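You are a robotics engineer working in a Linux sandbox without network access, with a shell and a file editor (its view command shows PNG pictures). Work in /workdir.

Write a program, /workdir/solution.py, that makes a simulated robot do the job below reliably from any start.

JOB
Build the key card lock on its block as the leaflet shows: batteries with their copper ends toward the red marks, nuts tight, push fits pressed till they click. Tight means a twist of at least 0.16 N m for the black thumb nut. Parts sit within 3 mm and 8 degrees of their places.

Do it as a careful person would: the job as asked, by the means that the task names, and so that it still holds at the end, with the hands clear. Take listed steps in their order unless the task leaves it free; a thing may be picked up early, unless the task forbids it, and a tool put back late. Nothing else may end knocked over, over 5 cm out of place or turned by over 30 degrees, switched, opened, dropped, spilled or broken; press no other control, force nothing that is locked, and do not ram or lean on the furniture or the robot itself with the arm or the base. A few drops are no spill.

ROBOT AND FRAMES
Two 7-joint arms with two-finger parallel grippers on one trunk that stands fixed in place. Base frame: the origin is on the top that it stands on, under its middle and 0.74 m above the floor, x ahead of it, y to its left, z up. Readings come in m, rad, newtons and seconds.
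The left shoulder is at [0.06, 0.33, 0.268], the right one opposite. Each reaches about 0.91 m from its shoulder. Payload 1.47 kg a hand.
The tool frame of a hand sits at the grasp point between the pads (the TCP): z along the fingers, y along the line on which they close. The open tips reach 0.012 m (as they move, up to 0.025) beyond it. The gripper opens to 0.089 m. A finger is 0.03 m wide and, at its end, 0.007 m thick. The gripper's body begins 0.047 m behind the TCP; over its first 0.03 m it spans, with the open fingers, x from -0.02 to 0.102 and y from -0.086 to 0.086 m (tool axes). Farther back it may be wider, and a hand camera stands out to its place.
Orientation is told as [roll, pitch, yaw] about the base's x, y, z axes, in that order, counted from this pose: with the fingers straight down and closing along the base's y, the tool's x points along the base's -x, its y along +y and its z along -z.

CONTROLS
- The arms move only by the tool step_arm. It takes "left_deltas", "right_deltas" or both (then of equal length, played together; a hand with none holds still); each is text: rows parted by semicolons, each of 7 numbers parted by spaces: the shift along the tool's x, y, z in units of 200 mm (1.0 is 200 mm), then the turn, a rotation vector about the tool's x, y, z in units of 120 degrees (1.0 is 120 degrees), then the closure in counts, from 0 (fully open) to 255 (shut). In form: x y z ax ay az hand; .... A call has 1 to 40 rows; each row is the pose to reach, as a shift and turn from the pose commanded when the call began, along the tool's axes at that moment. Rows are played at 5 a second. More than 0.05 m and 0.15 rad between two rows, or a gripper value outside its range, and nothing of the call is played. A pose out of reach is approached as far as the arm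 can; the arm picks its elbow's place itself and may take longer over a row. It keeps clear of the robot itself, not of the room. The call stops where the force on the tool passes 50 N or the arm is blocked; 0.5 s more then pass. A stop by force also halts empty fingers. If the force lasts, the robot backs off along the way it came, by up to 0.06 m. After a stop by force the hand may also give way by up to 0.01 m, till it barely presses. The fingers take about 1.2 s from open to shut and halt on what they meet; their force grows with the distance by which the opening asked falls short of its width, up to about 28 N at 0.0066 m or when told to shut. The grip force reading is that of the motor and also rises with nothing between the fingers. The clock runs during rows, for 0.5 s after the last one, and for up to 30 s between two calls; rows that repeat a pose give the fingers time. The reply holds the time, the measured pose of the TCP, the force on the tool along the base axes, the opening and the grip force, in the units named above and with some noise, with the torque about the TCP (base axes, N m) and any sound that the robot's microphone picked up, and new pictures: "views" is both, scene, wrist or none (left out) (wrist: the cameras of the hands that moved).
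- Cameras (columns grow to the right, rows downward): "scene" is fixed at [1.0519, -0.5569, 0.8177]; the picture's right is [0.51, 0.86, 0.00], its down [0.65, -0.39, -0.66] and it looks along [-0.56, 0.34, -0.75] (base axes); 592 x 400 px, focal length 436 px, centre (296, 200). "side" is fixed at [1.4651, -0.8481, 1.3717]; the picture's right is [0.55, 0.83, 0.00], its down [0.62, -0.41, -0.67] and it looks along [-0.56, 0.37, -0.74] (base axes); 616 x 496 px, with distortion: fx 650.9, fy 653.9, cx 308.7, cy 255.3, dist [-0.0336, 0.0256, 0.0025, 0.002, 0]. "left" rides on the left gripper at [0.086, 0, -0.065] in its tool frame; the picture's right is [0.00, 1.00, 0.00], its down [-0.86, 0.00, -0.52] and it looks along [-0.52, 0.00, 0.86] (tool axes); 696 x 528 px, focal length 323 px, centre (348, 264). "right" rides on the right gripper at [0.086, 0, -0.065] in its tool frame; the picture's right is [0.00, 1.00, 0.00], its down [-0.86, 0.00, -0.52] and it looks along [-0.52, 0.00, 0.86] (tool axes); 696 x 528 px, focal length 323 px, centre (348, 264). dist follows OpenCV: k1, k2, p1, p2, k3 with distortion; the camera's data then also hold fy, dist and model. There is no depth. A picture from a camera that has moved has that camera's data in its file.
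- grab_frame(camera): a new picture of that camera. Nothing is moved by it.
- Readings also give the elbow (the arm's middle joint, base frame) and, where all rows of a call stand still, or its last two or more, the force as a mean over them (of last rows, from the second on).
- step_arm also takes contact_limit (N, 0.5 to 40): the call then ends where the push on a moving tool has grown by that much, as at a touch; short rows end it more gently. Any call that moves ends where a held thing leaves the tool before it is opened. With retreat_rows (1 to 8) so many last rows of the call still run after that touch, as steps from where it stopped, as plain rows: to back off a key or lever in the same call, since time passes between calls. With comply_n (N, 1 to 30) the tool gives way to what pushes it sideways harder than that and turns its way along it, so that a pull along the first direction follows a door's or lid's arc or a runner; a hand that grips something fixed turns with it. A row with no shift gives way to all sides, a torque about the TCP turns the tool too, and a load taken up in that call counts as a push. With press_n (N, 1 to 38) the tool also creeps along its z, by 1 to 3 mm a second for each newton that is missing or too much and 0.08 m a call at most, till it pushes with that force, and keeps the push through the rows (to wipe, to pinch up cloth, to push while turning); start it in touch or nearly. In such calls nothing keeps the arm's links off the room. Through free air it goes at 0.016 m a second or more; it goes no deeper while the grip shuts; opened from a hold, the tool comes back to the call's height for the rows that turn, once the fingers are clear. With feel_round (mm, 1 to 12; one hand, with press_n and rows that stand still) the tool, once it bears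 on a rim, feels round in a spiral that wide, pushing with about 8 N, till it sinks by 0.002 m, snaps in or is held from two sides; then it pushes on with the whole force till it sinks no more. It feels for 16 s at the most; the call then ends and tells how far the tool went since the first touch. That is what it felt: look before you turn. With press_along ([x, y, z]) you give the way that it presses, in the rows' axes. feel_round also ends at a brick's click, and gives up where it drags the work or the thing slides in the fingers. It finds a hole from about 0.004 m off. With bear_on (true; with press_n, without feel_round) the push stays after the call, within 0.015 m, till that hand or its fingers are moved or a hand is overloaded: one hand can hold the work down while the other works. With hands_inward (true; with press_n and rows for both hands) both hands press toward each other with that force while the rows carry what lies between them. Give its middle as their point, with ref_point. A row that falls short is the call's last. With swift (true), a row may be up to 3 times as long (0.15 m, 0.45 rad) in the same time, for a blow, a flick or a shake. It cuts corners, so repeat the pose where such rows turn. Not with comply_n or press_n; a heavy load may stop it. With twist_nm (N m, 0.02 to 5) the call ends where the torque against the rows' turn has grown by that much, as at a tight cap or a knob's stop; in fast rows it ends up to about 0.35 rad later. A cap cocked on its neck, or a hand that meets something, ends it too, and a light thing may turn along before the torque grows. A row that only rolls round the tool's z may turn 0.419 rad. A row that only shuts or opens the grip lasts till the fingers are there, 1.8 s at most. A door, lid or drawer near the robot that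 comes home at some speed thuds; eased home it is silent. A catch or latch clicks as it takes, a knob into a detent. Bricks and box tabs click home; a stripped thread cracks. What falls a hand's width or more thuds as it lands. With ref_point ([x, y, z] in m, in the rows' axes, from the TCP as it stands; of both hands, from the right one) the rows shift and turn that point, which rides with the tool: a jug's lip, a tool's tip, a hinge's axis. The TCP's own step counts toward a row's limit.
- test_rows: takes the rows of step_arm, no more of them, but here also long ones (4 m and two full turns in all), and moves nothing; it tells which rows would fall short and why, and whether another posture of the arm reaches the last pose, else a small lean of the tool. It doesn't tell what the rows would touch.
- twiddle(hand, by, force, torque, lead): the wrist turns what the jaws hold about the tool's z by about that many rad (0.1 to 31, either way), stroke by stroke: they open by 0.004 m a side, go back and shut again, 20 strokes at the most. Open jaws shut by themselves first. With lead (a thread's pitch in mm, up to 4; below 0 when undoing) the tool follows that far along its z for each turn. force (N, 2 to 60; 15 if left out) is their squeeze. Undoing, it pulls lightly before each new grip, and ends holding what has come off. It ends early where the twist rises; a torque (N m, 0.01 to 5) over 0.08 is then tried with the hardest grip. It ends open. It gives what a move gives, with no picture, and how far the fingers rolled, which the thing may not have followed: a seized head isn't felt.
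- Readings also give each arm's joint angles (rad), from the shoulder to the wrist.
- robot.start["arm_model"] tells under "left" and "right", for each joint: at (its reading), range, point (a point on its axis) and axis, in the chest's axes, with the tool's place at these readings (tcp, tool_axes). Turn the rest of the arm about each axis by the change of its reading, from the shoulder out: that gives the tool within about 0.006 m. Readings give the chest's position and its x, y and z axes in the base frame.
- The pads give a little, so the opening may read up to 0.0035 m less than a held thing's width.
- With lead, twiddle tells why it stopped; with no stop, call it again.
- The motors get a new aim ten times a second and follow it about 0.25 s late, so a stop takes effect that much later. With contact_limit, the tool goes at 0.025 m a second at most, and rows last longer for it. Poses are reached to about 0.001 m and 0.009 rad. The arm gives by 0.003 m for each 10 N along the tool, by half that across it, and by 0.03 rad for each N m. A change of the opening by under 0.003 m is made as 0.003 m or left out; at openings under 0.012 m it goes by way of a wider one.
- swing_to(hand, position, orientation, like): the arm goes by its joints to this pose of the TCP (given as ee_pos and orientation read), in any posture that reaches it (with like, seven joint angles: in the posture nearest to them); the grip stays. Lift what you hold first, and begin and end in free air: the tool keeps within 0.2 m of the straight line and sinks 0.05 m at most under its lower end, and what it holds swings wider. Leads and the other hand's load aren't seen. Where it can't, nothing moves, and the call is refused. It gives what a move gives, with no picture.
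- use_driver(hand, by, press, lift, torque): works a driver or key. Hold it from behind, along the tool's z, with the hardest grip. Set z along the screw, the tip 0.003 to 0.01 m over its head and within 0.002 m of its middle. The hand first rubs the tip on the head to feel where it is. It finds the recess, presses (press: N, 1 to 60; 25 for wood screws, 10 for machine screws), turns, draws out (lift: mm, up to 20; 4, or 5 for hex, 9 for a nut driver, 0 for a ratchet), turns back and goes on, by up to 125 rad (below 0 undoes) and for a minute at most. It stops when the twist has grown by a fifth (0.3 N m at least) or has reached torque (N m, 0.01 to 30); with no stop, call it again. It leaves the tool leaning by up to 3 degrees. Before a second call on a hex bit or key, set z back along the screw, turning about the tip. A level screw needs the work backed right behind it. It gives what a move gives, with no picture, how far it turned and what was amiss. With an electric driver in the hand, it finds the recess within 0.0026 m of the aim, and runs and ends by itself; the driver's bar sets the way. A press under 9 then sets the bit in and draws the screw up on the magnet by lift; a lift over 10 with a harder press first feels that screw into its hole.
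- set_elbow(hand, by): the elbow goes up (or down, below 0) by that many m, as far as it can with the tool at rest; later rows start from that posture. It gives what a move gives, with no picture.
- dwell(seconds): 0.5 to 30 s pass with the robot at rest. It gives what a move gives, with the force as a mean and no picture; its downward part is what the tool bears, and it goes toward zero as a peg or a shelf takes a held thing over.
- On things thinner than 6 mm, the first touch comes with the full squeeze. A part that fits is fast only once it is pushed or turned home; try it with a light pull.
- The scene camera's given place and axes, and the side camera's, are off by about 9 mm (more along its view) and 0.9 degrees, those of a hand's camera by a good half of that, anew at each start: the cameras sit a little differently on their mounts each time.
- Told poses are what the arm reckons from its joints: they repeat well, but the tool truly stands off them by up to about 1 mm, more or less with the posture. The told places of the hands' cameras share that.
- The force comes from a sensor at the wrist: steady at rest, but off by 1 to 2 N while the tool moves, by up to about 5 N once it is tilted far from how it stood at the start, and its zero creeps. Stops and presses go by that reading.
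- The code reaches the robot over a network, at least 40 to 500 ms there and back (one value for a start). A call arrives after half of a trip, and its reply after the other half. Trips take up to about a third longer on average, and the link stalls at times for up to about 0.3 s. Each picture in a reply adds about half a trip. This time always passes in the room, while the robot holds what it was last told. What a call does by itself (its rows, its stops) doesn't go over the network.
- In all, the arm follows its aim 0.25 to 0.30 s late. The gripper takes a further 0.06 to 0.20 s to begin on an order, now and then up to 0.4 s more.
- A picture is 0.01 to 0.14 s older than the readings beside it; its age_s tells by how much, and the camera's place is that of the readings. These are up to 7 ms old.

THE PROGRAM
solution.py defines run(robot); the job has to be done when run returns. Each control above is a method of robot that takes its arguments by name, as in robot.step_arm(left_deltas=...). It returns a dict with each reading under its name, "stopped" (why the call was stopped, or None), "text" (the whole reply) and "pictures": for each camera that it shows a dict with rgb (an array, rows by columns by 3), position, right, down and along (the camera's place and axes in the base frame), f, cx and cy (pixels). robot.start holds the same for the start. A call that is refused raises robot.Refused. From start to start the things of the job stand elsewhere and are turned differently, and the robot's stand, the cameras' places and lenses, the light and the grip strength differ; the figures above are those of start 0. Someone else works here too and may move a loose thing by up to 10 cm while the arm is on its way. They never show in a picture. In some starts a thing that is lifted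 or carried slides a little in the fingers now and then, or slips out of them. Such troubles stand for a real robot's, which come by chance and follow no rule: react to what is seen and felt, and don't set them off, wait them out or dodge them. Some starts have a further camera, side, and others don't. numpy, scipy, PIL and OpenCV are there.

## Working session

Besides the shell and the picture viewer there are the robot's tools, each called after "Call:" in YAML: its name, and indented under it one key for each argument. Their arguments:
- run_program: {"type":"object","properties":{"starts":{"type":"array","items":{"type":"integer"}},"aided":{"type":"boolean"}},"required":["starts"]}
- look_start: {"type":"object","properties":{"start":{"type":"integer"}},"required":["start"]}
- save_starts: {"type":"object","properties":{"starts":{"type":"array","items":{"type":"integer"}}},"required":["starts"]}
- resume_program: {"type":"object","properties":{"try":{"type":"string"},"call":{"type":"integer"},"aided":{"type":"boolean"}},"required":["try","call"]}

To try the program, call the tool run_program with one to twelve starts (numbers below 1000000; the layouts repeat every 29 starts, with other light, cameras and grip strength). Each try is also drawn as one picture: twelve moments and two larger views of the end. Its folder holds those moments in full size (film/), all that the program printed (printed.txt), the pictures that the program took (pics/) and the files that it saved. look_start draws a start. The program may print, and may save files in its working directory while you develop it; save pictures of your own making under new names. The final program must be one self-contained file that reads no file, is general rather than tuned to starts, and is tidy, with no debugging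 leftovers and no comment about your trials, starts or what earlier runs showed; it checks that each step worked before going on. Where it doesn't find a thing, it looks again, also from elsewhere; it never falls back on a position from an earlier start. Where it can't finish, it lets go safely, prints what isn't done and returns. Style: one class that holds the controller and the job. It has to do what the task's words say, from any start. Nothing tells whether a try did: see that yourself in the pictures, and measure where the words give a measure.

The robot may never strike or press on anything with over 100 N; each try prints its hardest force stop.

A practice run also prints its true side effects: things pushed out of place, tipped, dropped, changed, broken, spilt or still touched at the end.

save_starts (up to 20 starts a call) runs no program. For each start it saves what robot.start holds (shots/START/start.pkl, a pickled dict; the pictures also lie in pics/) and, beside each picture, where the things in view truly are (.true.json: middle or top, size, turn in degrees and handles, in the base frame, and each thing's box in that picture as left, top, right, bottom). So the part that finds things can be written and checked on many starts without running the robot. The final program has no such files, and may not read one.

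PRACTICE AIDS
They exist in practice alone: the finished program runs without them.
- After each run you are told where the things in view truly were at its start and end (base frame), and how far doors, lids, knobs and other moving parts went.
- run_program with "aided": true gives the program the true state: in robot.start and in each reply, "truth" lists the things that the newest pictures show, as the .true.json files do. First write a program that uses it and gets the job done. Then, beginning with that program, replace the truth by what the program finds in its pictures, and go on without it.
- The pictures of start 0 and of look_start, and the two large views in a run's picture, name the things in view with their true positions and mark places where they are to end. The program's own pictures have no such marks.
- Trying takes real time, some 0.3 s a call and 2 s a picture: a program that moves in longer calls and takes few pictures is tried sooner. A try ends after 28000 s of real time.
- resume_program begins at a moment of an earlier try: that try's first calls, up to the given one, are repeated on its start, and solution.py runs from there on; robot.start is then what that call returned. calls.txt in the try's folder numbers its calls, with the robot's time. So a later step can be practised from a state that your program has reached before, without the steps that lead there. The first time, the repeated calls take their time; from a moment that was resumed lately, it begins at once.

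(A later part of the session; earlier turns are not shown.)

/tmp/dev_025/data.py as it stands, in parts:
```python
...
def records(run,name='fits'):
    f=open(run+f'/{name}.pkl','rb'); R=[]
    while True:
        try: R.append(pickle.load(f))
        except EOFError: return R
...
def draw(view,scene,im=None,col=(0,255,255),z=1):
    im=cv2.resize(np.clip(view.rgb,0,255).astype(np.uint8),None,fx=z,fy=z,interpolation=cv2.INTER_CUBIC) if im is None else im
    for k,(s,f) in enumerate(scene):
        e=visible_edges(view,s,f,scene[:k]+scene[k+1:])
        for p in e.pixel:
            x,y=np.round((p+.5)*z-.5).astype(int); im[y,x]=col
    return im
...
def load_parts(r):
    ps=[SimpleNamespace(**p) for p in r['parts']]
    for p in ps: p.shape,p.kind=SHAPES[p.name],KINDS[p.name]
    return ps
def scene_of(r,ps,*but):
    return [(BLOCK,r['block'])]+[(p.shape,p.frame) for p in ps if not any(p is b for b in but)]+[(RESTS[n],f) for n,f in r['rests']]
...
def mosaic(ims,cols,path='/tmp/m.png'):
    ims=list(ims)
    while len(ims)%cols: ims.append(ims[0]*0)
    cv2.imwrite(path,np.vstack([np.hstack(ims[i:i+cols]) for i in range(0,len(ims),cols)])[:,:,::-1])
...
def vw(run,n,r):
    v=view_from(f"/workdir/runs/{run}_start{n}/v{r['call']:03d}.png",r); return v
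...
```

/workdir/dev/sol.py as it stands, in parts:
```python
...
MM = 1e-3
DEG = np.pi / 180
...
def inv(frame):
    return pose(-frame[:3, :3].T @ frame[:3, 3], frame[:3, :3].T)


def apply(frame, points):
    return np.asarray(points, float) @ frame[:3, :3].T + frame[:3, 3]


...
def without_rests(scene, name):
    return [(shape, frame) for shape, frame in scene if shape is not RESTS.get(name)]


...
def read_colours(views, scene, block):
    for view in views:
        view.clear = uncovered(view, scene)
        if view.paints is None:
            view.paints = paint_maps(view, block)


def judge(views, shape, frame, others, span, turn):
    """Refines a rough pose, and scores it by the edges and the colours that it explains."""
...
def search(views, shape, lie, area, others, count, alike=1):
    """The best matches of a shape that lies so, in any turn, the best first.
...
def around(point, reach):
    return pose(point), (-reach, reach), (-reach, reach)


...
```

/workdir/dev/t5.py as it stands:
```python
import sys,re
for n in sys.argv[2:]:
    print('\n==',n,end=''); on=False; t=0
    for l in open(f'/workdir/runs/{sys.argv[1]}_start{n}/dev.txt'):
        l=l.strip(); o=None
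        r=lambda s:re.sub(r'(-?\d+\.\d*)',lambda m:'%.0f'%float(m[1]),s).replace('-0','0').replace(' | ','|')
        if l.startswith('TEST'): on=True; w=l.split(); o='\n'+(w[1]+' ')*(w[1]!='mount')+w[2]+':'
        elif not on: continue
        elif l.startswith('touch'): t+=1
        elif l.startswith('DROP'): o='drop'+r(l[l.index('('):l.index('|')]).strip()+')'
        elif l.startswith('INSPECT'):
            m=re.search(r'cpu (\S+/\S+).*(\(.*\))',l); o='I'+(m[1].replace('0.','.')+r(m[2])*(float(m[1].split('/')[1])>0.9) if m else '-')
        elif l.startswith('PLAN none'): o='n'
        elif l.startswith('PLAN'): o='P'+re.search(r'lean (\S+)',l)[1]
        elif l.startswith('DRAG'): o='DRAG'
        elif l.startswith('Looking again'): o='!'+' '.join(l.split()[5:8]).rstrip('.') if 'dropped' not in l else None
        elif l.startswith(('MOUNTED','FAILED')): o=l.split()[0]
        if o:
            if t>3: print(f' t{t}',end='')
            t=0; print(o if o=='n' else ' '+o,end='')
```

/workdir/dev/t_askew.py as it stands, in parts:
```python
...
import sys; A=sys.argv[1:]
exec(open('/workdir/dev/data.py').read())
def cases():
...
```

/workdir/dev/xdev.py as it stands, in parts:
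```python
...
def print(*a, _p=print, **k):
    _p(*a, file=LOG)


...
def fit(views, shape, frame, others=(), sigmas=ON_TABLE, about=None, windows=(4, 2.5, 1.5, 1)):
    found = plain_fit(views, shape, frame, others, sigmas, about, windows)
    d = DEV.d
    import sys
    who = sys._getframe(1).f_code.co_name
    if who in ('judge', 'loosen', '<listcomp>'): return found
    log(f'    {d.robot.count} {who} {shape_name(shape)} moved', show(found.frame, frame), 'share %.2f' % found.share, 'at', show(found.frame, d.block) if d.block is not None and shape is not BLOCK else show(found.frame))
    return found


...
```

```bash
cd /workdir; python3 dev/t5.py 028 133 134 135 136 137 138 139 140 141 142
```

```text
== 133 
follower: P23/23 !is not where I.86/1.50(250 54 0|0 0 -27) P30/30 MOUNTED 
put spindle: P15/15 
spindle: P15/15 !is not where I.90/1.52(216 -180 0|0 0 108) P7/8 t5 MOUNTED 
shove cover: 
cover: P0/0 !is not where I.85/1.49(1 -104 0|0 0 2) P0/0 MOUNTED 
turn: P0/0 MOUNTED 
put lever: P31/31 
lever: P30/30 !is not where I.75/1.28(286 -101 3|14 1 11) P33/30 MOUNTED P1/1
== 134 
holder: P0/0 drop(-139 -46 88) I.81/1.46(-139 -46 41|0 0 1) P7/8 MOUNTED 
reader: P0/0 drop(-19 -40 86) I.78/1.28(-69 -63 20|78 -81 61)nn P52/24 !had to be I.81/1.28(-235 -197 -4|4 -13 32) P6/7 MOUNTED 
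put motor:nnnnnnnnnn FAILED 
motor: P0/0 MOUNTED 
follower: P30/30 drop(143 -9 88) I.83/1.29(150 -31 56|-159 -70 -4)nnnn P7/0 !had to be I.92/1.61(-73 -200 13|-173 -49 0)nnn P60/15 !had to be I.86/1.47(-68 -200 13|109 44 -116)nn P61/16 !had to be I.89/1.51(-84 -206 0|0 0 -145) P0/0 MOUNTED 
cover: P0/0 drop(0 -47 99) I.77/1.25(-2 -126 34|0 180 3)nn P2/2 !had to be I.55/1.06(-65 -132 40|-11 -177 2) I.43/.87 I.35/.48nn P2/2 !is not where I.51/.95(-70 -131 40|-12 -178 0) I.25/.37 I.63/.89 I.42/.83nn P5/5 !is not where I.55/.96(-67 -132 41|-11 -177 1) I.26/.33 I.57/.89nn P3/3 !is not where I.49/.97(-70 -133 39|-12 -178 -8) I.43/.89 I.60/.97(-67 -130 41|-11 -177 5)nn P4/4 FAILED
== 135 
holder: P0/0 drop(-223 -109 60) I.81/1.26(-221 -109 3|6 0 2) P6/0 MOUNTED 
battery: P0/0 drop(-112 -10 87) I.91/1.56(-91 -80 0|0 0 -180) P7/8 !has something in I.91/1.52(-91 -81 0|0 0 -179)n P0/0 DRAG MOUNTED 
reader: P0/0 drop(-65 -100 60) I.26/.42 I.15/.30 I.18/.30 I.33/.48 I.73/.86nnnnnnnnnn DRAG !had to be I.73/.90 I.73/.89 I.27/.46 I.34/.57 P21/8 !has something in I.36/.35 I.38/.46 I.76/.84 I.29/.43 !is not to I.35/.45 I.75/.92(-64 -76 4|-30 -1 0) I.19/.21 P22/8 DRAG !has something in I.39/.46 I.34/.41 I.70/.67 I.68/.84 P22/8 DRAG !has something in I.37/.43 I.39/.39 I.23/.20 I.45/.72 I.71/.87 P21/8 DRAG FAILED
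== 136 
holder: P0/0 !slipped out I.92/1.45(-286 -155 0|0 0 5) P0/0 MOUNTED 
battery: P0/0 drop(-175 -19 65) I.88/1.59(-182 -18 46|58 58 75) P17/17 !did not come I.80/1.47(-105 -2 58|75 0 0) P15/21 !did not come I.82/1.53(-105 -14 64|-135 0 0) P15/21 !did not come I.83/1.51(-105 -9 53|0 0 0) P8/17 MOUNTED 
battery: P0/0 drop(-108 -32 87) I.82/1.49(-108 -26 52|120 0 0)n P0/0 MOUNTED 
battery:n P0/15 !is not where I.83/1.53(-109 -25 50|105 0 0)nn P8/8 !had to be I.92/1.65(284 45 7|90 -4 -4) P0/15 drop(-48 20 94) I.80/1.47(-49 3 65|-120 5 -3)nnn DRAG !had to be I.80/1.37(-48 16 61|110 0 -6)nnnnnnn DRAG !cannot be gripped I.81/1.37(-49 10 51|0 5 -3)nnn DRAG !cannot be gripped I.80/1.36(-48 4 61|-124 6 4)nnnnnnn DRAG FAILED 
reader: P0/0 drop(-115 -170 59) I.79/1.35(-49 17 59|98 1 -6) I.73/1.05(-129 -178 -1|-13 -7 0) P14/0 t4 MOUNTED 
motor: P0/0 drop(-43 -170 59) I.47/.75 I.87/1.61(-279 -78 11|-1 156 -90) I.82/1.25(-47 -170 0|0 0 40)n P0/0 FAILED
== 137 
holder: P8/8 drop(-280 -150 60) I.93/1.59(-279 -150 0|0 0 4) P8/7 MOUNTED 
battery: P0/0 drop(-240 -28 60) I.92/1.65(-243 -65 15|1 178 23) P15/0 !did not come I.83/1.51(-105 -6 53|30 0 -1) P8/17 MOUNTED 
battery: P0/0 drop(-216 -72 62) I.82/1.61(-206 -30 0|0 0 8) P8/7 MOUNTED 
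battery: P15/21 drop(-262 -18 64) I.75/1.46(-222 49 2|-43 14 -35) P0/15 !did not come I.85/1.49(-105 9 53|0 0 0)n P15/21 t42 !keeps catching on I.82/1.42(-105 9 48|0 0 0)n P15/21 t41 !keeps catching onn P15/21 t41 !keeps catching onn P15/21 t41 !keeps catching onn P15/21 t41 FAILED
== 138 
follower: P8/8 drop(241 -29 60) I.87/1.53(243 -29 0|0 0 -21) P7/7 MOUNTED 
spindle: P15/15 drop(222 -97 60) I.68/1.17(224 -97 0|0 0 -104) P7/8 MOUNTED 
shove cover: FAILED 
cover: P0/0 MOUNTED 
turn: P7/8 drop(155 -194 61) I.69/1.03(152 -221 15|114 -59 -30) I.58/.91(152 -221 15|114 -60 -31)nnnn P58/32 !had to be I.89/1.42(18 -119 0|0 0 -120) P0/0 t9 MOUNTED 
lever: P21/21 drop(287 -29 66) I.75/1.35(267 -46 12|10 90 -8) P39/90 !is not where I.74/1.26(269 -45 12|10 90 -8) P39/90 !is not where I.75/1.26(268 -45 12|10 90 -8) P39/90 !did not come I.94/1.49(-290 -147 -1|0 0 1) I.88/1.66(-332 -80 8|3 141 109) I.89/1.26(-146 -198 -1|0 0 -2) I.92/1.44(-68 -202 -1|0 0 68) I.92/1.69(17 -205 13|-78 -162 0) I.49/.66 I.84/1.45(72 -43 85|-62 74 64)nn P38/52 !had to be I.93/1.48(-309 -147 0|0 0 1) I.92/1.68(-351 -72 0|-1 -23 176) I.88/1.27(-165 -199 0|0 0 -3) I.90/1.41(-87 -202 0|0 0 68) I.92/1.69(61 -209 14|-177 -34 0) I.79/1.25(-43 -163 42|-173 50 0)n P60/30 FAILED
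== 139 
follower: P30/30 MOUNTED 
spindle: P22/22 P23/22 drop(201 -81 62) I.79/1.26(202 -82 0|0 0 174) P15/15 MOUNTED 
cover: P0/0 drop(-1 -113 62) I.87/1.49(0 -113 0|0 0 0) P0/0 MOUNTED 
turn: P0/0 drop(151 -170 65) I.89/1.37(152 -170 0|0 0 28) P0/0 t5 MOUNTED 
lever: P45/45 drop(254 -25 74) I.71/1.11(273 -42 43|11 -180 0)nn P22/22 !had to be I.77/1.18(-117 -85 42|57 -171 0)nn P0/0 !had to be I.80/1.22(-82 -77 43|12 180 0)nn P0/0 !had to be I.78/1.19(-117 -84 43|-58 170 0)nn P0/0 !had to be I.79/1.20(-81 -77 43|12 180 0)nn P0/0 !had to be I.76/1.23(-51 -93 42|-80 -161 0)n P60/30 FAILED
== 140 
follower: P23/23 MOUNTED 
spindle: P15/15 drop(213 -90 62) I.73/1.30(213 -75 8|5 -90 5)nn P7/7 !had to be I.81/1.28(-216 40 9|56 -78 -58)nnn P18/18 !slipped out I.88/1.31(-216 5 8|-112 9 107)nnn P15/15 !had to be I.86/1.12(-77 -149 9|55 -73 31)nn P19/8 !had to be I.79/1.08(-116 -174 9|-120 16 -119)nn P15/0 !was missed by I.81/1.09(-113 -174 9|-119 13 -119)nn P30/45 FAILED 
cover: P0/0 drop(-2 -99 68) I.83/1.24(-66 -169 9|56 -78 -56) I.82/1.31(1 -100 0|0 0 0) P0/0 MOUNTED 
turn: P0/0 MOUNTED 
put lever: P31/31 
lever: P31/31 !is not where I.76/1.41(269 -49 3|14 1 5) P33/30 !did not come I.57/.78 I.39/.63 I.63/.94(115 3 83|60 -3 -7) P1/60 !has been moved I.84/1.18(105 3 85|61 12 2) P2/61 !did not come I.80/1.10(97 1 83|60 23 0) P13/54 FAILED
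== 141 
follower: P15/15 drop(223 -25 60) I.73/1.28(223 -25 0|0 0 -16) P7/7 !is not where I.81/1.38(239 -90 0|0 0 -17)nnn DRAG !had to be I.86/1.40(257 -73 0|0 0 -17) P15/15 MOUNTED 
spindle: P7/7 drop(245 -116 22) I.82/1.34(245 -116 0|0 0 6) P7/8 MOUNTED 
cover: P0/0 MOUNTED 
nut: P0/0 drop(25 -193 61) I.89/1.62(25 -194 0|0 0 151) P0/0 t5 MOUNTED 
lever: P30/30 drop(276 -28 69) I.80/1.39(236 -42 12|-9 90 11)n P15/15 !had to be I.72/1.27(-74 -103 12|-33 86 35) P39/90 t33 !did not come I- I.48/.54 I.27/.66 I.23/.26 I- !is not to I.33/.48 I.35/.27 I.20/-.07 I.39/.39 I.53/.88nnn P32/32 FAILED
== 142 
follower: P30/30 MOUNTED 
spindle: P22/22 drop(240 -111 61) I.92/1.27(241 -112 15|0 0 90) P22/23 MOUNTED 
shove cover: 
cover: P0/0 MOUNTED 
turn: P7/7 MOUNTED 
lever: P45/45 drop(312 -35 62) I.58/1.03(309 -50 62|25 -178 0) I.58/1.06(310 -50 60|24 -178 0) !is not to I.78/1.10(314 -40 40|17 -177 28)nn P39/37 !had to be I.84/1.26(-123 -92 42|77 -163 0)nn P0/0 !had to be I.84/1.25(-93 -77 43|11 -180 0)nn P0/0 !had to be I.81/1.27(-125 -93 42|79 -161 0)nn P0/0 !is not where I.86/1.27(-58 -71 42|72 -165 0)nn P0/0 FAILED
```

```bash
cd /workdir
awk '/TEST mount lever/,0' runs/028_start141/dev.txt | grep -v "^    \[" | cut -c1-190 | sed -n 1,75p
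```

```text
TEST mount lever [0.2] 1076 s
CHECKPOINT 568_lever call 568
PLAN lever right cost 1.04 lean 30/30 x-axis [ 0.  1. -0.] tip [  4.5  -29.    25.21] slack 18 0.4 s at 1076 s
    confirm (-1.23 0.46 0.00 | 0.00 0.00 0.19)
    TRUE lever off by [ 0.8 -1.2 -0.1] yaw -0 tilt 0
    confirm (-0.02 0.16 0.00 | 0.00 0.00 -0.10)
    taken w 18.0 27.6 q [ 0.21  1.05  0.01  1.07 -0.22  0.51 -1.21]
DROP lever 0.2 (276.28 -27.83 69.32 | 0.16 0.10 0.17)
    FORGET lever
TROUBLE the lever was dropped at call 581 tool (267.92 -56.90 116.75 | 109.79 111.11 30.29) q [ 0.22  0.8   0.02  1.39 -0.24  0.45 -1.18]
    UNKNOWN lever [268.63 -84.61  10.95] yaw 103 tilt 90 size [0.024, 0.122, 0.042]
Looking again, since the lever was dropped.
    589 measure_block block moved (0.60 0.41 -0.47 | 0.00 -0.01 -0.05) share 0.88 at (531.44 -110.93 7.53 | 0.00 -0.01 1.01)
    625 fitted lever moved (0.92 0.05 0.19 | 0.09 -0.56 0.09) share 0.81 at (236.31 -42.09 11.39 | -8.73 89.19 10.75)
    625 fitted lever moved (3.95 -0.82 -1.83 | -1.43 -6.42 -0.10) share 0.68 at (264.96 -36.70 44.57 | -18.94 172.72 3.20)
    625 fitted lever moved (6.57 -10.28 -20.00 | -11.43 -6.41 -0.92) share 0.78 at (271.14 -32.76 -18.59 | 3.22 -5.89 12.62)
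    625 fitted lever moved (1.28 -0.45 -3.77 | -3.21 -20.46 8.58) share 0.81 at (236.21 -42.21 11.99 | -9.07 90.56 10.68)
    625 fitted lever moved (-11.37 -0.89 3.10 | -2.83 24.63 -5.25) share 0.75 at (237.30 -41.31 6.24 | -3.47 69.25 14.52)
    625 fitted lever moved (-2.63 0.70 0.43 | -2.62 8.46 10.61) share 0.81 at (236.27 -42.13 11.57 | -8.83 89.52 10.74)
    625 fitted lever moved (20.86 3.12 9.40 | -2.37 -31.36 -0.05) share 0.74 at (237.49 -41.91 14.80 | -12.32 103.23 7.37)
    625 fitted lever moved (9.48 -3.20 -11.03 | -7.63 -6.55 -2.72) share 0.66 at (260.98 -34.61 -16.69 | 2.22 11.62 13.28)
    625 fitted lever moved (-2.56 5.55 2.83 | 4.73 5.84 5.35) share 0.71 at (239.16 -40.57 0.06 | -4.05 61.99 13.37)
    625 fitted lever moved (-9.11 1.17 4.96 | 12.07 24.39 13.71) share 0.74 at (237.79 -41.01 4.58 | -3.52 66.82 14.23)
    625 fitted lever moved (10.74 2.86 1.84 | -8.71 -21.98 16.25) share 0.80 at (236.08 -42.30 12.49 | -9.49 91.84 10.52)
INSPECT lever call 625 guess (275.73 -28.01 69.80 | 0.15 0.12 0.22) 15 s cpu 0.80/1.39 0.80/1.38 0.80/1.38 (236.14 -42.20 12.32 | -8.94 89.74 10.73)
    TRUE lever off by [ 1.  -0.7  0.1] yaw 0 tilt 90
CHECKPOINT 625_lever call 625
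PLAN none lever
PLAN lever right cost 0.63 lean 15/15 x-axis [ 0.68 -0.73 -0.02] tip [  2.9  -29.    33.78] slack 18 0.9 s at 1148 s
    confirm (0.02 0.89 0.11 | 0.05 -0.00 0.00)
    TRUE lever off by [ 1.1 -1.6  0.1] yaw 1 tilt 90
    confirm (0.01 0.40 0.04 | 0.03 -0.00 0.00)
    taken w 17.3 27.7 q [0.2  1.05 0.   1.   0.04 0.83 1.52]
    touch (-75.51 -102.35 12.82 | -32.72 85.81 34.40) F [-0.5 -0.9 -0.1] M [0.14 0.02 0.02] w 17.3
    FORGET lever
TROUBLE the lever had to be set down for a better grip at call 641 tool (-41.57 -109.85 58.19 | -151.38 66.25 -7.34) q [0.21 0.12 0.03 2.5  0.48 0.33 0.6 ]
    UNKNOWN lever [ -25.62 -123.64   11.48] yaw 133 tilt 90 size [0.024, 0.122, 0.042]
Looking again, since the lever had to be set down for a better grip.
    649 measure_block block moved (-0.83 -0.12 -0.41 | -0.02 0.01 0.01) share 0.90 at (530.61 -111.06 7.59 | -0.02 0.01 1.02)
    681 fitted lever moved (-0.52 -0.08 0.06 | 0.07 -0.03 0.50) share 0.71 at (-74.36 -102.95 12.76 | -32.53 85.90 35.01)
    681 fitted lever moved (0.93 -0.73 -2.80 | -1.48 -4.46 0.95) share 0.50 at (-51.62 -82.83 45.48 | -64.80 164.00 4.70)
    681 fitted lever moved (0.32 -0.62 -0.12 | 1.58 -0.38 -0.63) share 0.40 at (21.85 -157.22 42.79 | -166.19 -65.54 1.42)
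    681 fitted lever moved (-2.25 1.59 1.31 | 0.30 5.27 -1.76) share 0.45 at (-69.92 -106.72 18.84 | -36.48 96.02 32.65)
    681 fitted lever moved (-5.33 0.29 1.94 | -0.17 25.21 -5.99) share 0.69 at (-74.46 -103.02 12.41 | -31.69 84.50 35.72)
    681 fitted lever moved (-6.29 1.13 -1.93 | -3.51 20.70 -4.28) share 0.46 at (-69.97 -100.14 -0.27 | -16.56 61.41 39.76)
    681 fitted lever moved (-0.88 -0.19 -4.75 | -3.18 -3.11 0.54) share 0.49 at (-68.99 -101.39 30.24 | -44.79 115.87 26.94)
    681 fitted lever moved (6.26 2.21 -1.16 | 0.73 -0.01 0.00) share 0.70 at (-74.44 -102.95 12.36 | -32.97 85.73 34.69)
    681 fitted lever moved (0.08 0.89 -1.15 | -2.67 3.79 -1.01) share 0.35 at (-48.18 -76.82 2.14 | 23.99 -16.64 45.20)
    681 fitted lever moved (-0.63 2.94 -0.12 | 1.04 -0.02 -1.40) share 0.48 at (-60.89 -92.41 41.70 | -55.63 142.42 16.65)
    681 fitted lever moved (-0.19 -0.24 -3.42 | -1.64 3.70 -1.29) share 0.37 at (-62.30 -86.85 -10.96 | 6.66 15.52 49.48)
    681 fitted lever moved (-0.74 1.71 -0.04 | -2.11 3.27 1.08) share 0.31 at (-45.75 -70.70 8.61 | 35.62 -49.57 43.51)
INSPECT lever call 681 guess (-74.95 -102.17 12.25 | -32.66 85.81 34.39) 22 s cpu 0.72/1.27 0.72/1.26 0.72/1.26 (-74.47 -102.93 12.24 | -32.95 85.73 34.68)
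    TRUE lever off by [ 1.6 -0.3  0.1] yaw -0 tilt 90
CHECKPOINT 681_lever call 681
PLAN lever right cost 7.67 lean 39/90 x-axis [-0.61  0.79 -0.  ] tip [ -0.47 -23.05  33.  ] slack 18 1.4 s at 1242 s
    confirm (-0.10 -4.94 0.27 | 0.03 -0.00 0.00)
    TRUE lever off by [-1.9  3.1  0.1] yaw -0 tilt 90
    confirm (0.05 2.52 -0.11 | 0.13 -0.00 0.00)
    taken w 18.0 28.2 q [-0.03  0.57  0.05  1.81  0.47  1.3  -2.58]
    REFUSED swing_to it found no way there; nothing moved {'hand': 'right', 'position': [0.6118508219105253, -0.14864632266723612, 0.17717072768109432], 'orientation': [1.5717221619248887, -
    HELD line_up lever off by [2.4 0.1 3.4] yaw 0 tilt 0
    698 measure_held lever moved (1.02 0.95 0.00 | -0.00 0.00 0.02) share 0.26 at (105.25 6.62 107.20 | -0.02 -0.33 2.60)
    698 measure_block block moved (-0.58 0.30 0.19 | 0.01 -0.00 -0.04) share 0.91 at (530.03 -110.78 8.19 | 0.01 -0.00 0.99)
    touch (0.68 0.38 18.89 | 0.07 -0.01 0.05) F [-1.4 -1.  -1. ] M [ 0.23 -0.21 -0.01] w 18.0
    touch (-0.44 0.53 18.85 | 0.04 0.04 0.05) F [-1.4 -0.9 -1.1] M [ 0.21 -0.2  -0.03] w 18.0
    touch (-0.46 -1.23 18.64 | -0.06 -0.11 0.05) F [-1.1 -0.8 -1. ] M [ 0.2  -0.17  0.01] w 18.0
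    touch (0.56 0.61 18.84 | -0.06 -0.11 0.05) F [-1.3 -0.8 -1.2] M [ 0.19 -0.18 -0.05] w 18.0
    touch (-0.68 -0.01 18.74 | -0.06 -0.11 0.05) F [-1.  -0.7 -1.1] M [ 0.21 -0.19  0.  ] w 18.0
    HELD insert lever off by [2.8 0.6 2.8] yaw 0 tilt 0
    711 measure_held lever moved (0.51 0.60 0.00 | -0.00 0.00 0.08) share 0.33 at (105.85 5.20 95.14 | 0.07 0.36 2.69)
    touch (0.86 -0.22 18.81 | 0.11 0.31 0.05) F [-1.  -0.6 -1.5] M [ 0.23 -0.23 -0.04] w 18.0
    touch (0.11 0.18 18.89 | 0.25 -0.23 -0.41) F [-1.1 -0.7 -1.5] M [ 0.22 -0.22 -0.02] w 18.0
    touch (-0.84 -0.57 18.60 | -0.16 0.11 0.05) F [-1.2 -0.7 -0.9] M [ 0.18 -0.16 -0.01] w 18.0
    touch (1.74 0.84 18.87 | 0.20 0.02 0.56) F [-1.5 -1.  -1.1] M [ 0.21 -0.18 -0.03] w 18.0
    touch (-0.61 0.42 18.80 | 0.02 -0.41 -0.64) F [-0.9 -0.7 -1.2] M [ 0.2  -0.18 -0.01] w 18.0
```

```bash
cd /workdir && sed -i "s/if who in ('judge', 'loosen', '<listcomp>')/if who in ('judge', 'fitted', '<listcomp>')/" dev/xdev.py; cat > dev/lg.sh <<'E'
# lg.sh RUN START 'from-regex' ['to-regex']: filtered dev log
awk "/$3/{f=1} f&&/${4:-ZZZZ}/&&n++>=0&&!/$3/{exit} f" /workdir/runs/$1_start$2/dev.txt | grep -v -e "fitted" -e "CHECKPOINT" -e FORGET -e "^Looking" -e "TOUCH *$" | sed -E 's/([0-9]\.[0-9])[0-9]+/\1/g; s/-0\.0/0/g; s/ 0\.0/ 0/g; s/  +/ /g' | cut -c1-170
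E
sh dev/lg.sh 028 141 '711 measure_held' | grep -v "^ \[" | sed -n 22,52p; sh dev/lg.sh 028 138 'TEST mount lever' | grep -v "^ \[" | sed -n 8,52p
```

```text
 touch (1.2 -0.6 18.8 | -0.1 0.1 -0.6) F [-0.8 -0.7 -1. ] M [ 0.2 -0.2 0] w 18.0
 touch (-1.1 1.3 18.9 | 0.1 -0.1 0) F [-1. -0.6 -1.7] M [ 0.1 -0.1 0] w 18.0
 HELD insert lever off by [ 2.3 -0. 2.6] yaw 1 tilt 0
 750 measure_held lever moved (0.8 0.9 0 | 0 0 0.1) share 0.3 at (105.4 4.9 94.6 | 0 0.1 3.4)
 touch (0.2 -1.6 18.6 | 0 0 0.7) F [-0.9 -0.5 -1.4] M [ 0.2 -0.2 0] w 18.0
 touch (1.7 1.8 18.8 | 0 0.2 -0.6) F [-1.2 -0.6 -1.1] M [ 0.2 -0.2 0] w 18.0
 touch (-1.4 -0.4 18.7 | 0.1 -0.3 -0.1) F [-1.3 -0.4 -1.5] M [ 0.2 -0.2 0] w 18.0
 touch (1.7 -0.3 18.6 | -0.3 0 0.8) F [-1.4 -0.6 -0.9] M [ 0.2 -0.1 0] w 18.0
 touch (-0.7 1.5 18.7 | 0.3 -0.3 -0.8) F [-1.4 -0.7 -1.5] M [ 0.2 -0.2 0] w 18.0
 touch (-0.9 -1.8 18.6 | 0 0.3 0) F [-1.2 -0.2 -1.7] M [ 0.2 -0.2 -0.1] w 18.0
 HELD insert lever off by [1.9 0.7 2.8] yaw 1 tilt 0
 763 measure_held lever moved (1.1 1.1 0 | 0 0 0.1) share 0.3 at (107.3 7.2 94.7 | -0.2 0.1 3.4)
 touch (2.6 1.3 18.8 | 0 0 0.7) F [-1.3 -0.5 -1.5] M [ 0.2 -0.2 0] w 18.0
 touch (-2.5 0.3 18.7 | 0 0 -0.7) F [-1.1 -0.5 -0.8] M [ 0.2 -0.1 0] w 18.0
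 touch (0.7 -2.4 7.4 | 0.2 0 0) F [-0.7 -1.9 -1.9] M [ 0.1 -0.2 0] w 18.0
 touch tip [ 99.0 0.7 116.6] F [ 0. -0.4 -0.5] M [ 0 0 0. ] w 18.0
 press 12 tip [101.4 2.4 116.0] F [-1.3 0. 11. ] M [ 0.1 0 0. ] w 18.0
 press 21 tip [103.8 3.3 115.2] F [-1.3 -0.3 19. ] M [ 0 0 0. ] w 18.0
 press 30 tip [105.6 4.1 114.4] F [-0.9 0. 29. ] M [ 0 0 0] w 17.6
 press 38 tip [106.3 5.1 113.9] F [-1.3 0.1 37.4] M [ 0 0 0] w 18.0
TROUBLE the lever did not come fast at call 780 tool (104.6 4.9 164.0 | -125.6 125.4 -2.2) q [ 0.4 0.5 0 1.5 0 1.0 1.9]
 UNKNOWN lever [118.7 41.7 160.8 ] yaw 107 tilt 80 size [0.0, 0.1, 0]
 788 measure_block block moved (1.1 0 -0.4 | 0 0 0) share 0.9 at (531.1 -110.7 7.5 | 0 0 1.0)
INSPECT lever call 824 guess (98.0 0 75.1 | 0 0 2.5) 10 s cpu []
INSPECT lever call 860 guess (-399.7 -233.3 13.4 | -1.4 17.6 84.6) 12 s cpu 0.4/0.5 0.5/0.5 0.4/0.4 (-274.8 -132.7 53.7 | 6.4 16.7 137.3)
INSPECT lever call 872 guess (402.7 54.7 45.9 | -1.0 178.9 3.2) 11 s cpu 0.2/0.6 0.2/0.6 0.2/0.5 (371.7 72.8 12.2 | 0.7 90.0 1.0)
INSPECT lever call 884 guess (243.8 62.6 24.2 | -31.7 -69.3 64.7) 15 s cpu 0.2/0.2 0.4/0.2 0.3/0.2 (238.8 73.5 8.4 | -44.5 -78.5 60.6)
INSPECT lever call 896 guess (-22.4 -19.6 77.4 | 9.9 12.4 102.3) 7 s cpu []
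 UNKNOWN lever [186.9 112.3 7.4] yaw -54 tilt 90 size [0.0, 0.1, 0]
TROUBLE the lever is not to be seen at call 896 tool (10.1 2.5 182.9 | 44.6 159.3 -5.8) q [ 0.4 0.1 0 2.0 -0.3 0.8 -1.9]
 UNKNOWN lever [186.9 112.3 7.4] yaw -54 tilt 90 size [0.0, 0.1, 0]
TROUBLE the lever was dropped at call 453 tool (282.9 -53.8 114.6 | 122.5 -127.3 33.3) q [ 0.7 -0.5 0 2.8 -0.1 1.2 2.0]
 UNKNOWN lever [278.8 -97.9 10.4] yaw 80 tilt 90 size [0.0, 0.1, 0]
 461 measure_block block moved (0.7 0.1 -0.2 | 0 0 0) share 0.9 at (472.9 83.0 7.7 | 0 0 164.2)
INSPECT lever call 497 guess (286.4 -28.8 67.0 | 0 0 -0.1) 14 s cpu 0.7/1.3 0.7/1.3 0.7/1.3 (267.1 -45.6 12.0 | 9.7 89.5 -7.9)
 TRUE lever off by [-0.6 -1.5 0.1] yaw 1 tilt 90
PLAN lever left cost 7.8 lean 39/90 x-axis [-0.6 0.7 -0. ] tip [ -0.4 -23.0 33. ] slack 18 1.1 s at 881 s
 confirm (0 -0.1 0.2 | 0 0 0)
 TRUE lever off by [-0.8 -1.3 0.1] yaw 1 tilt 90
TROUBLE the lever is not where it was at call 504 tool (292.7 -90.2 31.6 | -116.2 -95.2 -40.8) q [-0.1 -0.2 0 3.0 0.7 0.9 -2.7]
 UNKNOWN lever [278.0 -98.0 11.1] yaw 80 tilt 90 size [0.0, 0.1, 0]
 512 measure_block block moved (-1.0 0 -0.2 | 0 0 0) share 0.8 at (474.0 82.8 7.7 | 0 0 164.2)
INSPECT lever call 544 guess (268.5 -45.7 11.9 | 9.7 89.6 -7.9) 15 s cpu 0.7/1.2 0.7/1.2 0.7/1.2 (268.6 -45.3 11.9 | 9.7 89.6 -7.9)
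 TRUE lever off by [-0.9 -1.7 0.1] yaw 1 tilt 90
PLAN lever left cost 7.8 lean 39/90 x-axis [-0.6 0.7 -0. ] tip [ -0.4 -23.0 33. ] slack 18 0.9 s at 970 s
 confirm (0 -0.6 -0.2 | 0 0 0)
 TRUE lever off by [-0.5 -1.2 0.1] yaw 1 tilt 90
TROUBLE the lever is not where it was at call 551 tool (292.9 -90.8 32.4 | -116.2 -95.3 -40.4) q [-0.1 -0.2 -0. 3.0 0.6 0.9 -2.7]
 UNKNOWN lever [279.1 -97.9 11.0] yaw 80 tilt 90 size [0.0, 0.1, 0]
 559 measure_block block moved (0.1 -0.1 -0.3 | 0 0 0) share 0.8 at (473.9 83.0 7.6 | 0 0 164.2)
INSPECT lever call 595 guess (268.0 -45.8 12.1 | 9.7 89.5 -7.9) 14 s cpu 0.7/1.2 0.7/1.2 0.7/1.2 (268.3 -45.4 12.1 | 9.7 89.5 -7.9)
 TRUE lever off by [-0.8 -1.6 0.1] yaw 1 tilt 90
PLAN lever left cost 7.8 lean 39/90 x-axis [-0.6 0.7 -0. ] tip [ -0.4 -23.0 33. ] slack 18 1.0 s at 1068 s
 confirm (0 -0.2 0 | 0 0 0)
 TRUE lever off by [-0.7 -1.4 0.1] yaw 1 tilt 90
 confirm (0 -0.3 0.2 | 0 0 0)
 taken w 18.1 28.2 q [-0.1 -0.3 0. 3.0 0.6 1.0 -2.6]
 HELD line_up lever off by [-0.8 0.5 -0.7] yaw 1 tilt 0
 608 measure_held lever moved (-0.6 -0.2 0 | 0 0 0.2) share 0.6 at (99.4 -1.3 106.4 | -0.2 0.2 0.4)
 608 measure_block block moved (-1.0 -0.1 0 | 0 0 0) share 0.9 at (474.9 82.8 7.9 | 0 0 164.2)
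 touch (0.1 0.2 1.1 | 0.1 -0.1 0.2) F [ 0.4 -0.2 2. ] M [ 0 -0.1 -0.1] w 18.1
 press 12 tip [99.3 -0.2 95.1] F [-0.3 0.3 3.9] M [ 0 0 0] w 17.7
 press 21 tip [100.5 -2.1 87.2] F [-1.4 2.8 11.8] M [ 0 0.1 0] w 17.7
 press 30 tip [100.3 -2.1 87.1] F [-0.6 0.4 28.4] M [ 0.1 0.3 -0.1] w 17.7
 press 38 tip [100.2 -2.1 87.1 ] F [ 1.4 -0.6 35.6] M [ 0.2 0.2 -0.2] w 17.7
TROUBLE the lever did not come fast at call 623 tool (99.3 -2.1 137.1 | 0.7 178.2 0) q [ 0.5 -0.1 0 2.4 0 0.8 0.3 ]
 UNKNOWN follower [111.6 9.4 50.0] yaw 3 tilt 0 size [0.0, 0, 0]
 UNKNOWN spindle [117.6 10.1 68.0] yaw 3 tilt 0 size [0.0, 0, 0]
 UNKNOWN cover [18.0 5.9 57.0] yaw 3 tilt 0 size [0.3, 0, 0]
 UNKNOWN lever [121.2 -13.8 115.0] yaw -0 tilt 90 size [0.0, 0.1, 0]
 UNKNOWN turn [156.6 11.7 86.0] yaw -176 tilt 0 size [0.0, 0, 0]
 631 measure_block block moved (-0.1 4.7 0.5 | 0 0 2.5) share 0.5 at (473.8 78.2 8.5 | 0 0 166.7)
 631 measure_block block moved (0 0.2 0.5 | 0 0 1.1) share 0.6 at (486.9 75.1 8.5 | 0 0 166.8)
INSPECT holder call 663 guess (-283.2 -154.8 -0.5 | 0 0 3.9) 27 s cpu 0.9/1.4 0.9/1.4 0.9/1.4 (-290.1 -146.5 -0.5 | 0 0 1.4)
 TRUE holder off by [-0.2 -0.5 0.3] yaw -0 tilt 0
 UNKNOWN follower [112.5 0.9 49.4] yaw 0 tilt 0 size [0.0, 0, 0]
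```

```bash
cd /workdir && sed -n 1,115p dev/data.py | cut -c1-220
```

```text
import sys,os,json,glob,pickle,time
os.chdir('/tmp')
exec(open('/workdir/dev/sol.py').read()+open('/workdir/dev/xdev.py').read())
LOG=sys.stdout
fit=plain_fit
def records(run,name='fits'):
    f=open(run+f'/{name}.pkl','rb'); R=[]
    while True:
        try: R.append(pickle.load(f))
        except EOFError: return R
def view_from(png,r):
    return SimpleNamespace(rgb=cv2.imread(png)[:,:,::-1].astype(np.float32),f=r['f'],centre=r['centre'],told=r['told'],camera=r['camera'],blur=None,paints=None,hides=[(gripper_shape(round(r['width']/MM)),r['tool'])])
# kit layout in the block frame as measured on start 0
KIT=[('holder',-285.5,-154.8,4),('battery',-245.3,-28.8,180),('battery',-245.8,-83.4,0),('battery',-330.5,-28,0),('battery',-330.7,-83.2,180),('reader',-139.5,-200.2,0),('motor',-60.3,-200.4,70),
 ('follower',244.6,-30.4,-20),('spindle',244.5,-115.5,0),('cover',-0.5,-117,0),('nut',24.6,-199.8,0),('nut',86.6,-200.1,0),('turn',154.5,-200.1,30),('lever',320.3,-35.5,0)]
def kit(block): return [(n,block@flat(x*MM,y*MM,0,a*DEG)) for n,x,y,a in KIT]
def survey(n,run='018'):
    out=[]
    for k in ('s0','s1','s2'):
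        r=pickle.load(open(f'/workdir/runs/{run}_start{n}/k_{k}.pkl','rb')); out.append(view_from(f'/workdir/runs/{run}_start{n}/k_{k}.png',r))
    return out,r['block']
STARTS=[2,5,9,10,13,17,20,22,24,26]
def draw(view,scene,im=None,col=(0,255,255),z=1):
    im=cv2.resize(np.clip(view.rgb,0,255).astype(np.uint8),None,fx=z,fy=z,interpolation=cv2.INTER_CUBIC) if im is None else im
    for k,(s,f) in enumerate(scene):
        e=visible_edges(view,s,f,scene[:k]+scene[k+1:])
        for p in e.pixel:
            x,y=np.round((p+.5)*z-.5).astype(int); im[y,x]=col
    return im
def all_views(n,run='018'):
    """calibration + survey views, recalibrated together"""
    p=f'/tmp/av_{run}_{n}.pkl'
    if os.path.exists(p): return pickle.load(open(p,'rb'))
    d=f'/workdir/runs/{run}_start{n}'
    views,B=survey(n,run); scene=[(SHAPES[a],f) for a,f in kit(B)]
    cal=[view_from(f"{d}/v{r['call']:03d}.png",r) for r in records(d) if r['who']=='calibrate_camera']
    C=inv(views[0].told)@views[0].camera
    for v in cal: v.camera=v.told@C
    m=[fit([v],BLOCK,seek(v,BLOCK,B,scene,.008,DEG),scene,FREE).matched[0] for v in cal+views]
    C2,B2=calibrate(m,B)
    for v in cal+views: v.camera=v.told@C2
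    print(n,'old',show(C),show(B),'\n   new',show(C2),show(B2))
    print('   ',*[show(fit([v],BLOCK,B2,scene).frame,B2).replace(' 0.00 | ',' ').replace('-0.00 ','').replace('0.00 ','') for v in cal+views])
    pickle.dump((cal+views,B2),open(p,'wb')); return cal+views,B2
def eight_views(n):
    views,B=all_views(n); r=pickle.load(open(f'/workdir/runs/018_start{n}/k_block.pkl','rb')); v=view_from(f'/workdir/runs/018_start{n}/k_block.png',r)
    v.camera=v.told@inv(views[0].told)@views[0].camera
    for w in views: w.blur=None; w.paints=None
    return views+[v],B
def load_parts(r):
    ps=[SimpleNamespace(**p) for p in r['parts']]
    for p in ps: p.shape,p.kind=SHAPES[p.name],KINDS[p.name]
    return ps
def scene_of(r,ps,*but):
    return [(BLOCK,r['block'])]+[(p.shape,p.frame) for p in ps if not any(p is b for b in but)]+[(RESTS[n],f) for n,f in r['rests']]
def get(run,n,call):
    r=next(r for r in records(f'/workdir/runs/{run}_start{n}','views') if r['call']==call)
    return r,view_from(f'/workdir/runs/{run}_start{n}/v{call:03d}.png',r)
def crop_at(view,point,half=60,z=2.5,scene=None,others=(),label=''):
    c=project(view,np.asarray(point)).round().astype(int)
    im=cv2.copyMakeBorder(np.clip(view.rgb,0,255).astype(np.uint8),400,400,400,400,cv2.BORDER_CONSTANT)
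    c=np.clip(c,-300,[990,820]); x0,y0=c-half
    im=cv2.resize(im[y0+400:y0+400+2*half,x0+400:x0+400+2*half],None,fx=z,fy=z,interpolation=cv2.INTER_CUBIC)
    for k,(s,f) in enumerate(scene or []):
        e=visible_edges(view,s,f,list(others))
        for p in e.pixel:
            x,y=np.round((p-(x0,y0)+.5)*z-.5).astype(int)
            if 0<=x<im.shape[1] and 0<=y<im.shape[0]: im[y,x]=[(0,255,255),(255,0,255),(255,255,0)][k%3]
    cv2.putText(im,label,(3,14),0,.45,(0,255,0),1); return im
def mosaic(ims,cols,path='/tmp/m.png'):
    ims=list(ims)
    while len(ims)%cols: ims.append(ims[0]*0)
    cv2.imwrite(path,np.vstack([np.hstack(ims[i:i+cols]) for i in range(0,len(ims),cols)])[:,:,::-1])
import inspect
def dimfit(fn,free,groups,windows=(3,2,1.2,1),posefree=(0,1,5),prior=0.3,shift=8.0,**dims):
    """groups: [frame, [(view, others)...]]; each view also gets a small free shift"""
    d={k:v.default for k,v in inspect.signature(fn).parameters.items()}; d.update(dims); nf=len(free); npf=len(posefree)
    for within in windows:
        sh=make_shape(fn(**d)); alt=[make_shape(fn(**{**d,k:d[k]+0.05}),50*MM) for k in free]
        H=np.eye(nf)*prior; g=np.zeros(nf); back=[]; allr=[]
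        for G in groups:
            rows=[]
            for i,(v,o) in enumerate(G[1]):
                e=visible_edges(v,sh,G[0],o,most=500)
                if len(e.points)<12: continue
                match_edges(e,within)
                pts,_,own=edge_points(sh,apply(inv(G[0]),v.camera[:3,3]))
                from scipy.spatial import cKDTree
                own=own[cKDTree(pts).query(e.points)[1]]; nrm=(e.points-sh.mid[own])/sh.half[own]
                r0=misses(e,G[0]); P=e.points; J=[]
                for a in alt:
                    e.points=a.mid[own]+nrm*a.half[own]; J.append((misses(e,G[0])-r0)/0.05)
                e.points=P
                for k in posefree:
                    t=np.zeros(6); t[k]=1e-5; J.append((misses(e,G[0]@pose(t[:3],t[3:]))-r0)/0.01)
                S=np.array([(misses(e,G[0],pose(u*1e-5)@v.camera)-r0)/0.01 for u in np.eye(3)]).T
                w=e.weight*e.trust; w=w/(1+(r0/(0.6*within))**2)*60/(60+w.sum()); J=np.array(J).T
                A=np.c_[J,r0]; M=A.T@(A*w[:,None]); B=A.T@(S*w[:,None])
                rows.append(M-B@np.linalg.solve(S.T@(S*w[:,None])+shift*np.eye(3),B.T)); allr+=list(np.abs(r0[e.trust>.3]))
            if not rows: back.append(None); continue
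            M=sum(rows); Pp=M[nf:-1,nf:-1]+1e-3*np.eye(npf); K=np.linalg.solve(Pp,M[nf:-1])
            H+=M[:nf,:nf]-M[:nf,nf:-1]@K[:,:nf]; g+=M[:nf,-1]-M[:nf,nf:-1]@K[:,-1]; back.append(K)
        x=-np.linalg.solve(H,g)
        for k,dx in zip(free,x): d[k]+=dx
        for G,K in zip(groups,back):
            if K is not None:
                t=np.zeros(6); t[list(posefree)]=-(K[:,:nf]@x+K[:,-1])*MM; G[0]=G[0]@pose(t[:3],t[3:])
    print(fn.__name__,'med %.2f'%np.median(allr),', '.join('%s=%.2f(%.2f)'%(k,d[k],s) for k,s in zip(free,np.sqrt(np.diag(np.linalg.inv(H))))))
    return d
def sees(r,point,far=0.26,low=400):
    l=apply(inv(r['camera']),point); px=l[:2]/max(l[2],1e-3)*r['f']+r['centre']
    return r['block'] is not None and r['who']!='calibrate_camera' and np.linalg.norm(l)<far and 30<px[0]<666 and 30<px[1]<low
def vw(run,n,r):
    v=view_from(f"/workdir/runs/{run}_start{n}/v{r['call']:03d}.png",r); return v
def pick(xs,k): return [xs[i] for i in np.unique(np.linspace(0,len(xs)-1,k).round().astype(int))] if xs else []
```

```bash
cd /workdir && cat > dev/vs.py <<'E'
# vs.py name RUN:START:call0-call1[:who,who] ... : mosaic of views with the believed part drawn
import sys; A=sys.argv[1:]
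exec(open('/workdir/dev/data.py').read())
ims=[]
for a in A[1:]:
    run,n,cs,*who=a.split(':'); c0,c1=map(int,cs.split('-')); who=who[0].split(',') if who else ['confirm','line_up']
    for r in records(f'/workdir/runs/{run}_start{n}','views'):
        if c0<=r['call']<=c1 and r['who'] in who:
            v=vw(run,n,r); im=draw(v,[(p.shape,p.frame) for p in load_parts(r) if p.name==A[0]])
            im=cv2.dilate(np.uint8((im==(0,255,255)).all(2)),np.ones((2,2)))[...,None]*np.uint8([0,255,255])|im
            cv2.putText(im,f"{n} {r['call']} {r['who']}",(3,24),0,.9,(255,0,0),2); ims.append(cv2.resize(im,None,fx=.66,fy=.66,interpolation=cv2.INTER_AREA))
mosaic(ims[:9],3)
E
python3 dev/vs.py lever 028:141:682-699 028:138:596-609
```

```text
(no output)
```

View /tmp/m.png

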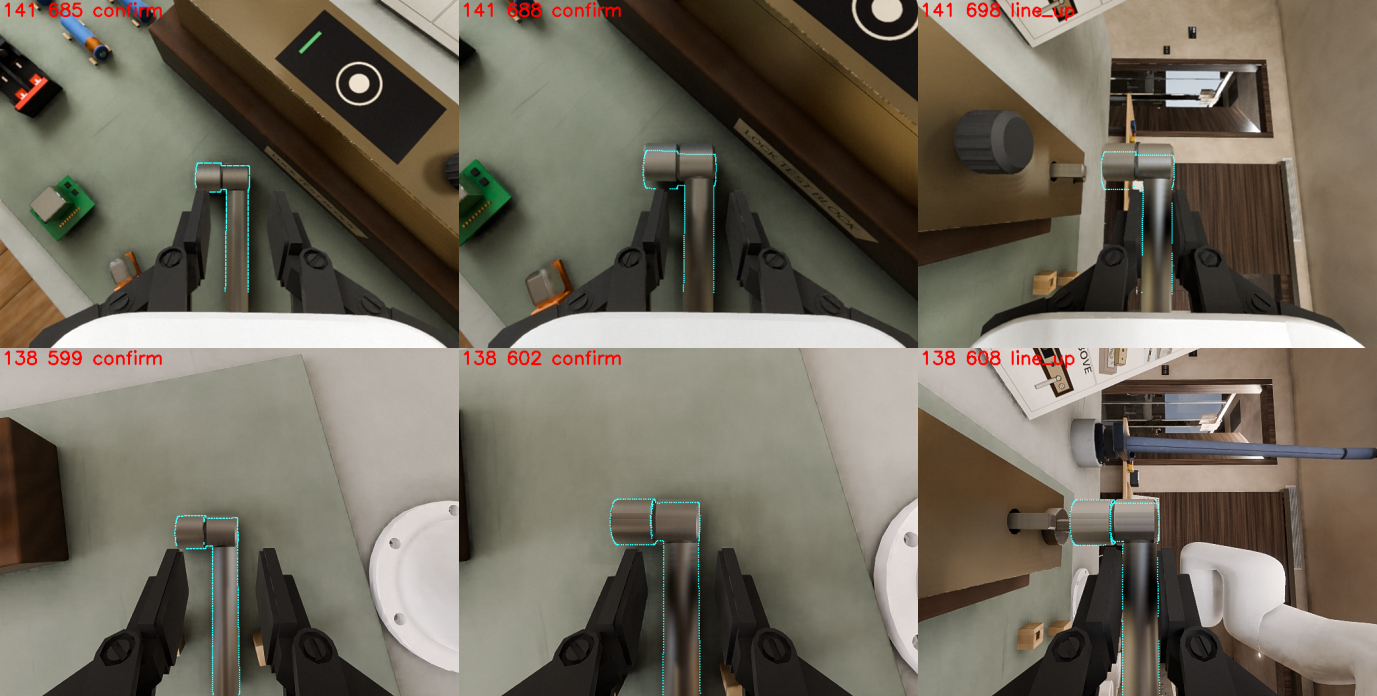

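```bash
cd /workdir && cat dev/t_confirm.py; grep -n "^def seek" -A22 dev/s3_vision.py; cat > /tmp/d3.py <<'E'
exec(open('/workdir/dev/data.py').read())
for run,n,calls in (('028',141,(685,688)),('028',138,range(498,603))):
  for r in records(f'/workdir/runs/{run}_start{n}','views'):
    if r['call'] in calls and r['who']=='confirm':
        v=vw(run,n,r); ps=load_parts(r); p=[p for p in ps if p.name=='lever'][0]; o=scene_of(r,ps,p); read_colours([v],without_rests(o,'lever'),r['block'])
        out=[judge([v],p.shape,p.frame,o,s,t) for s,t in ((0,0),(0.002,0),(0.004,6*DEG))]+search([v],p.shape,p.frame,around(apply(p.frame,p.shape.centre),0.096),o,3,1)[:1]
        print(n,r['call'],*['%.2f/%.2f %s'%(m.share,m.score,(inv(p.frame)@m.frame)[:3,3]/MM) for m in out])
E
python3 /tmp/d3.py
```

```text
exec(open('/workdir/dev/data.py').read())
class T(LockBuilder):
    def __init__(s): s.last_seen={}
    def look(s): return s.v
res={}
for d in sorted(sum((glob.glob(f'/workdir/runs/{a}') for a in sys.argv[1:]),[])):
    run,n=d.split('/')[-1].split('_start'); R=records(d,'views')
    for r in R:
        if r['who'] not in ('measure_loose','still_there','confirm'): continue
        s=T(); s.parts=load_parts(r); s.block=r['block']; s.rests=[(RESTS[a],f) for a,f in r['rests']]; s.v=vw(run,n,r)
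        p=min((p for p in s.parts if p.seat is None),key=lambda p:np.linalg.norm((apply(p.frame,p.kind.grips[0].centre)-r['tool'][:3,3])[:2]))
        off=min([np.linalg.norm(t['centre']-apply(p.frame,p.shape.centre)) for t in things_of(r['truth']) if TRUE_NAMES.get(t['name'])==p.name]+[1])/MM
        low=r['who']=='still_there'
        try: m=apart(p.shape,s.confirm(p,0.36 if low else 0.6),p.frame)/MM; ok=m<3 or not low
        except RuntimeError: ok,m=False,-1
        res[ok,off<4]=res.get((ok,off<4),0)+1
        if off>4 or not ok: print(run,n,r['call'],r['who'],p.name,'off %.1f moved %.1f'%(off,m),'accepted' if ok else 'lost',flush=True)
print(res)
181:def seek(view, shape, frame, others, span, turn):
182-    """The pose within span and turn of frame, level with it, at which the shape's edges lie best in the view."""
183-    edges, centre = visible_edges(view, shape, frame, others, most=250), apply(frame, shape.centre)
184-    if len(edges.points) < 12:
185-        return frame
186-    step = max(1.5 * pixel_size(view, centre), span / 12)
187-    shifts, best, best_score = grid((-span, span), (-span, span), step), frame, -1
188-    for angle in np.linspace(-turn, turn, 2 * int(np.ceil(turn * shape.radius / (1.5 * step))) + 1):
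189-        turned = pose(centre, (0, 0, angle)) @ pose(-centre) @ frame
190-        score = edge_scores(edges, turned, shifts, 0.6 * step / pixel_size(view, centre))[0]
191-        if score.max() > best_score:
192-            best, best_score = pose(shifts[score.argmax()]) @ turned, score.max()
193-    return best
194-
195-
196-def calibrate(matched, frame):
197-    """The camera's offset on its hand and the block's pose that explain the block's edges in several views."""
198-    def unpack(values):
199-        return pose(values[:3], values[3:6]), frame @ flat(values[6], values[7], 0, values[8])
200-
201-    def residuals(values):
202-        correction, block = unpack(values)
203-        return np.concatenate([misses(edges, block, pose(shift) @ edges.view.told @ correction)
141 685 0.64/1.26 [-0.   -0.01  0.27] 0.67/1.26 [-0.06 -2.83  0.31] 0.72/1.28 [-0.1  -4.94  0.27] 0.72/1.28 [-0.1  -4.94  0.27]
141 688 0.62/1.13 [ 0.03  1.43 -0.15] 0.66/1.20 [ 0.05  2.52 -0.1 ] 0.66/1.20 [ 0.05  2.52 -0.11] 0.66/1.19 [ 0.05  2.4  -0.08]
138 501 0.64/1.19 [-0.   -0.11  0.28] 0.64/1.19 [-0.   -0.11  0.28] 0.64/1.19 [-0.   -0.13  0.28] 0.51/1.04 [-0.18 -8.88  0.2 ]
138 504 0.66/1.00 [-0.   -0.21  0.08] 0.67/1.00 [-0.   -0.21  0.08] 0.65/0.95 [0.04 1.88 0.05] 0.89/1.20 [  -2.37 -118.58   66.32]
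138 548 0.60/1.16 [-0.01 -0.62 -0.26] 0.60/1.16 [-0.01 -0.62 -0.26] 0.60/1.16 [-0.01 -0.62 -0.26] 0.45/0.99 [-0.19 -9.29 -0.27]
138 551 0.67/1.07 [0.01 0.29 0.37] 0.67/1.07 [0.01 0.29 0.37] 0.67/1.07 [0.01 0.29 0.37] 0.93/1.21 [  -2.36 -118.22   66.44]
138 599 0.67/1.20 [-0.   -0.21 -0.01] 0.67/1.21 [-0.   -0.2  -0.01] 0.67/1.20 [-0.   -0.2  -0.01] 0.56/1.14 [-0.18 -9.03 -0.09]
138 602 0.72/1.14 [-0.01 -0.35  0.27] 0.72/1.14 [-0.01 -0.35  0.27] 0.72/1.14 [-0.01 -0.35  0.27] 0.93/1.23 [  -2.37 -118.75   66.45]
```

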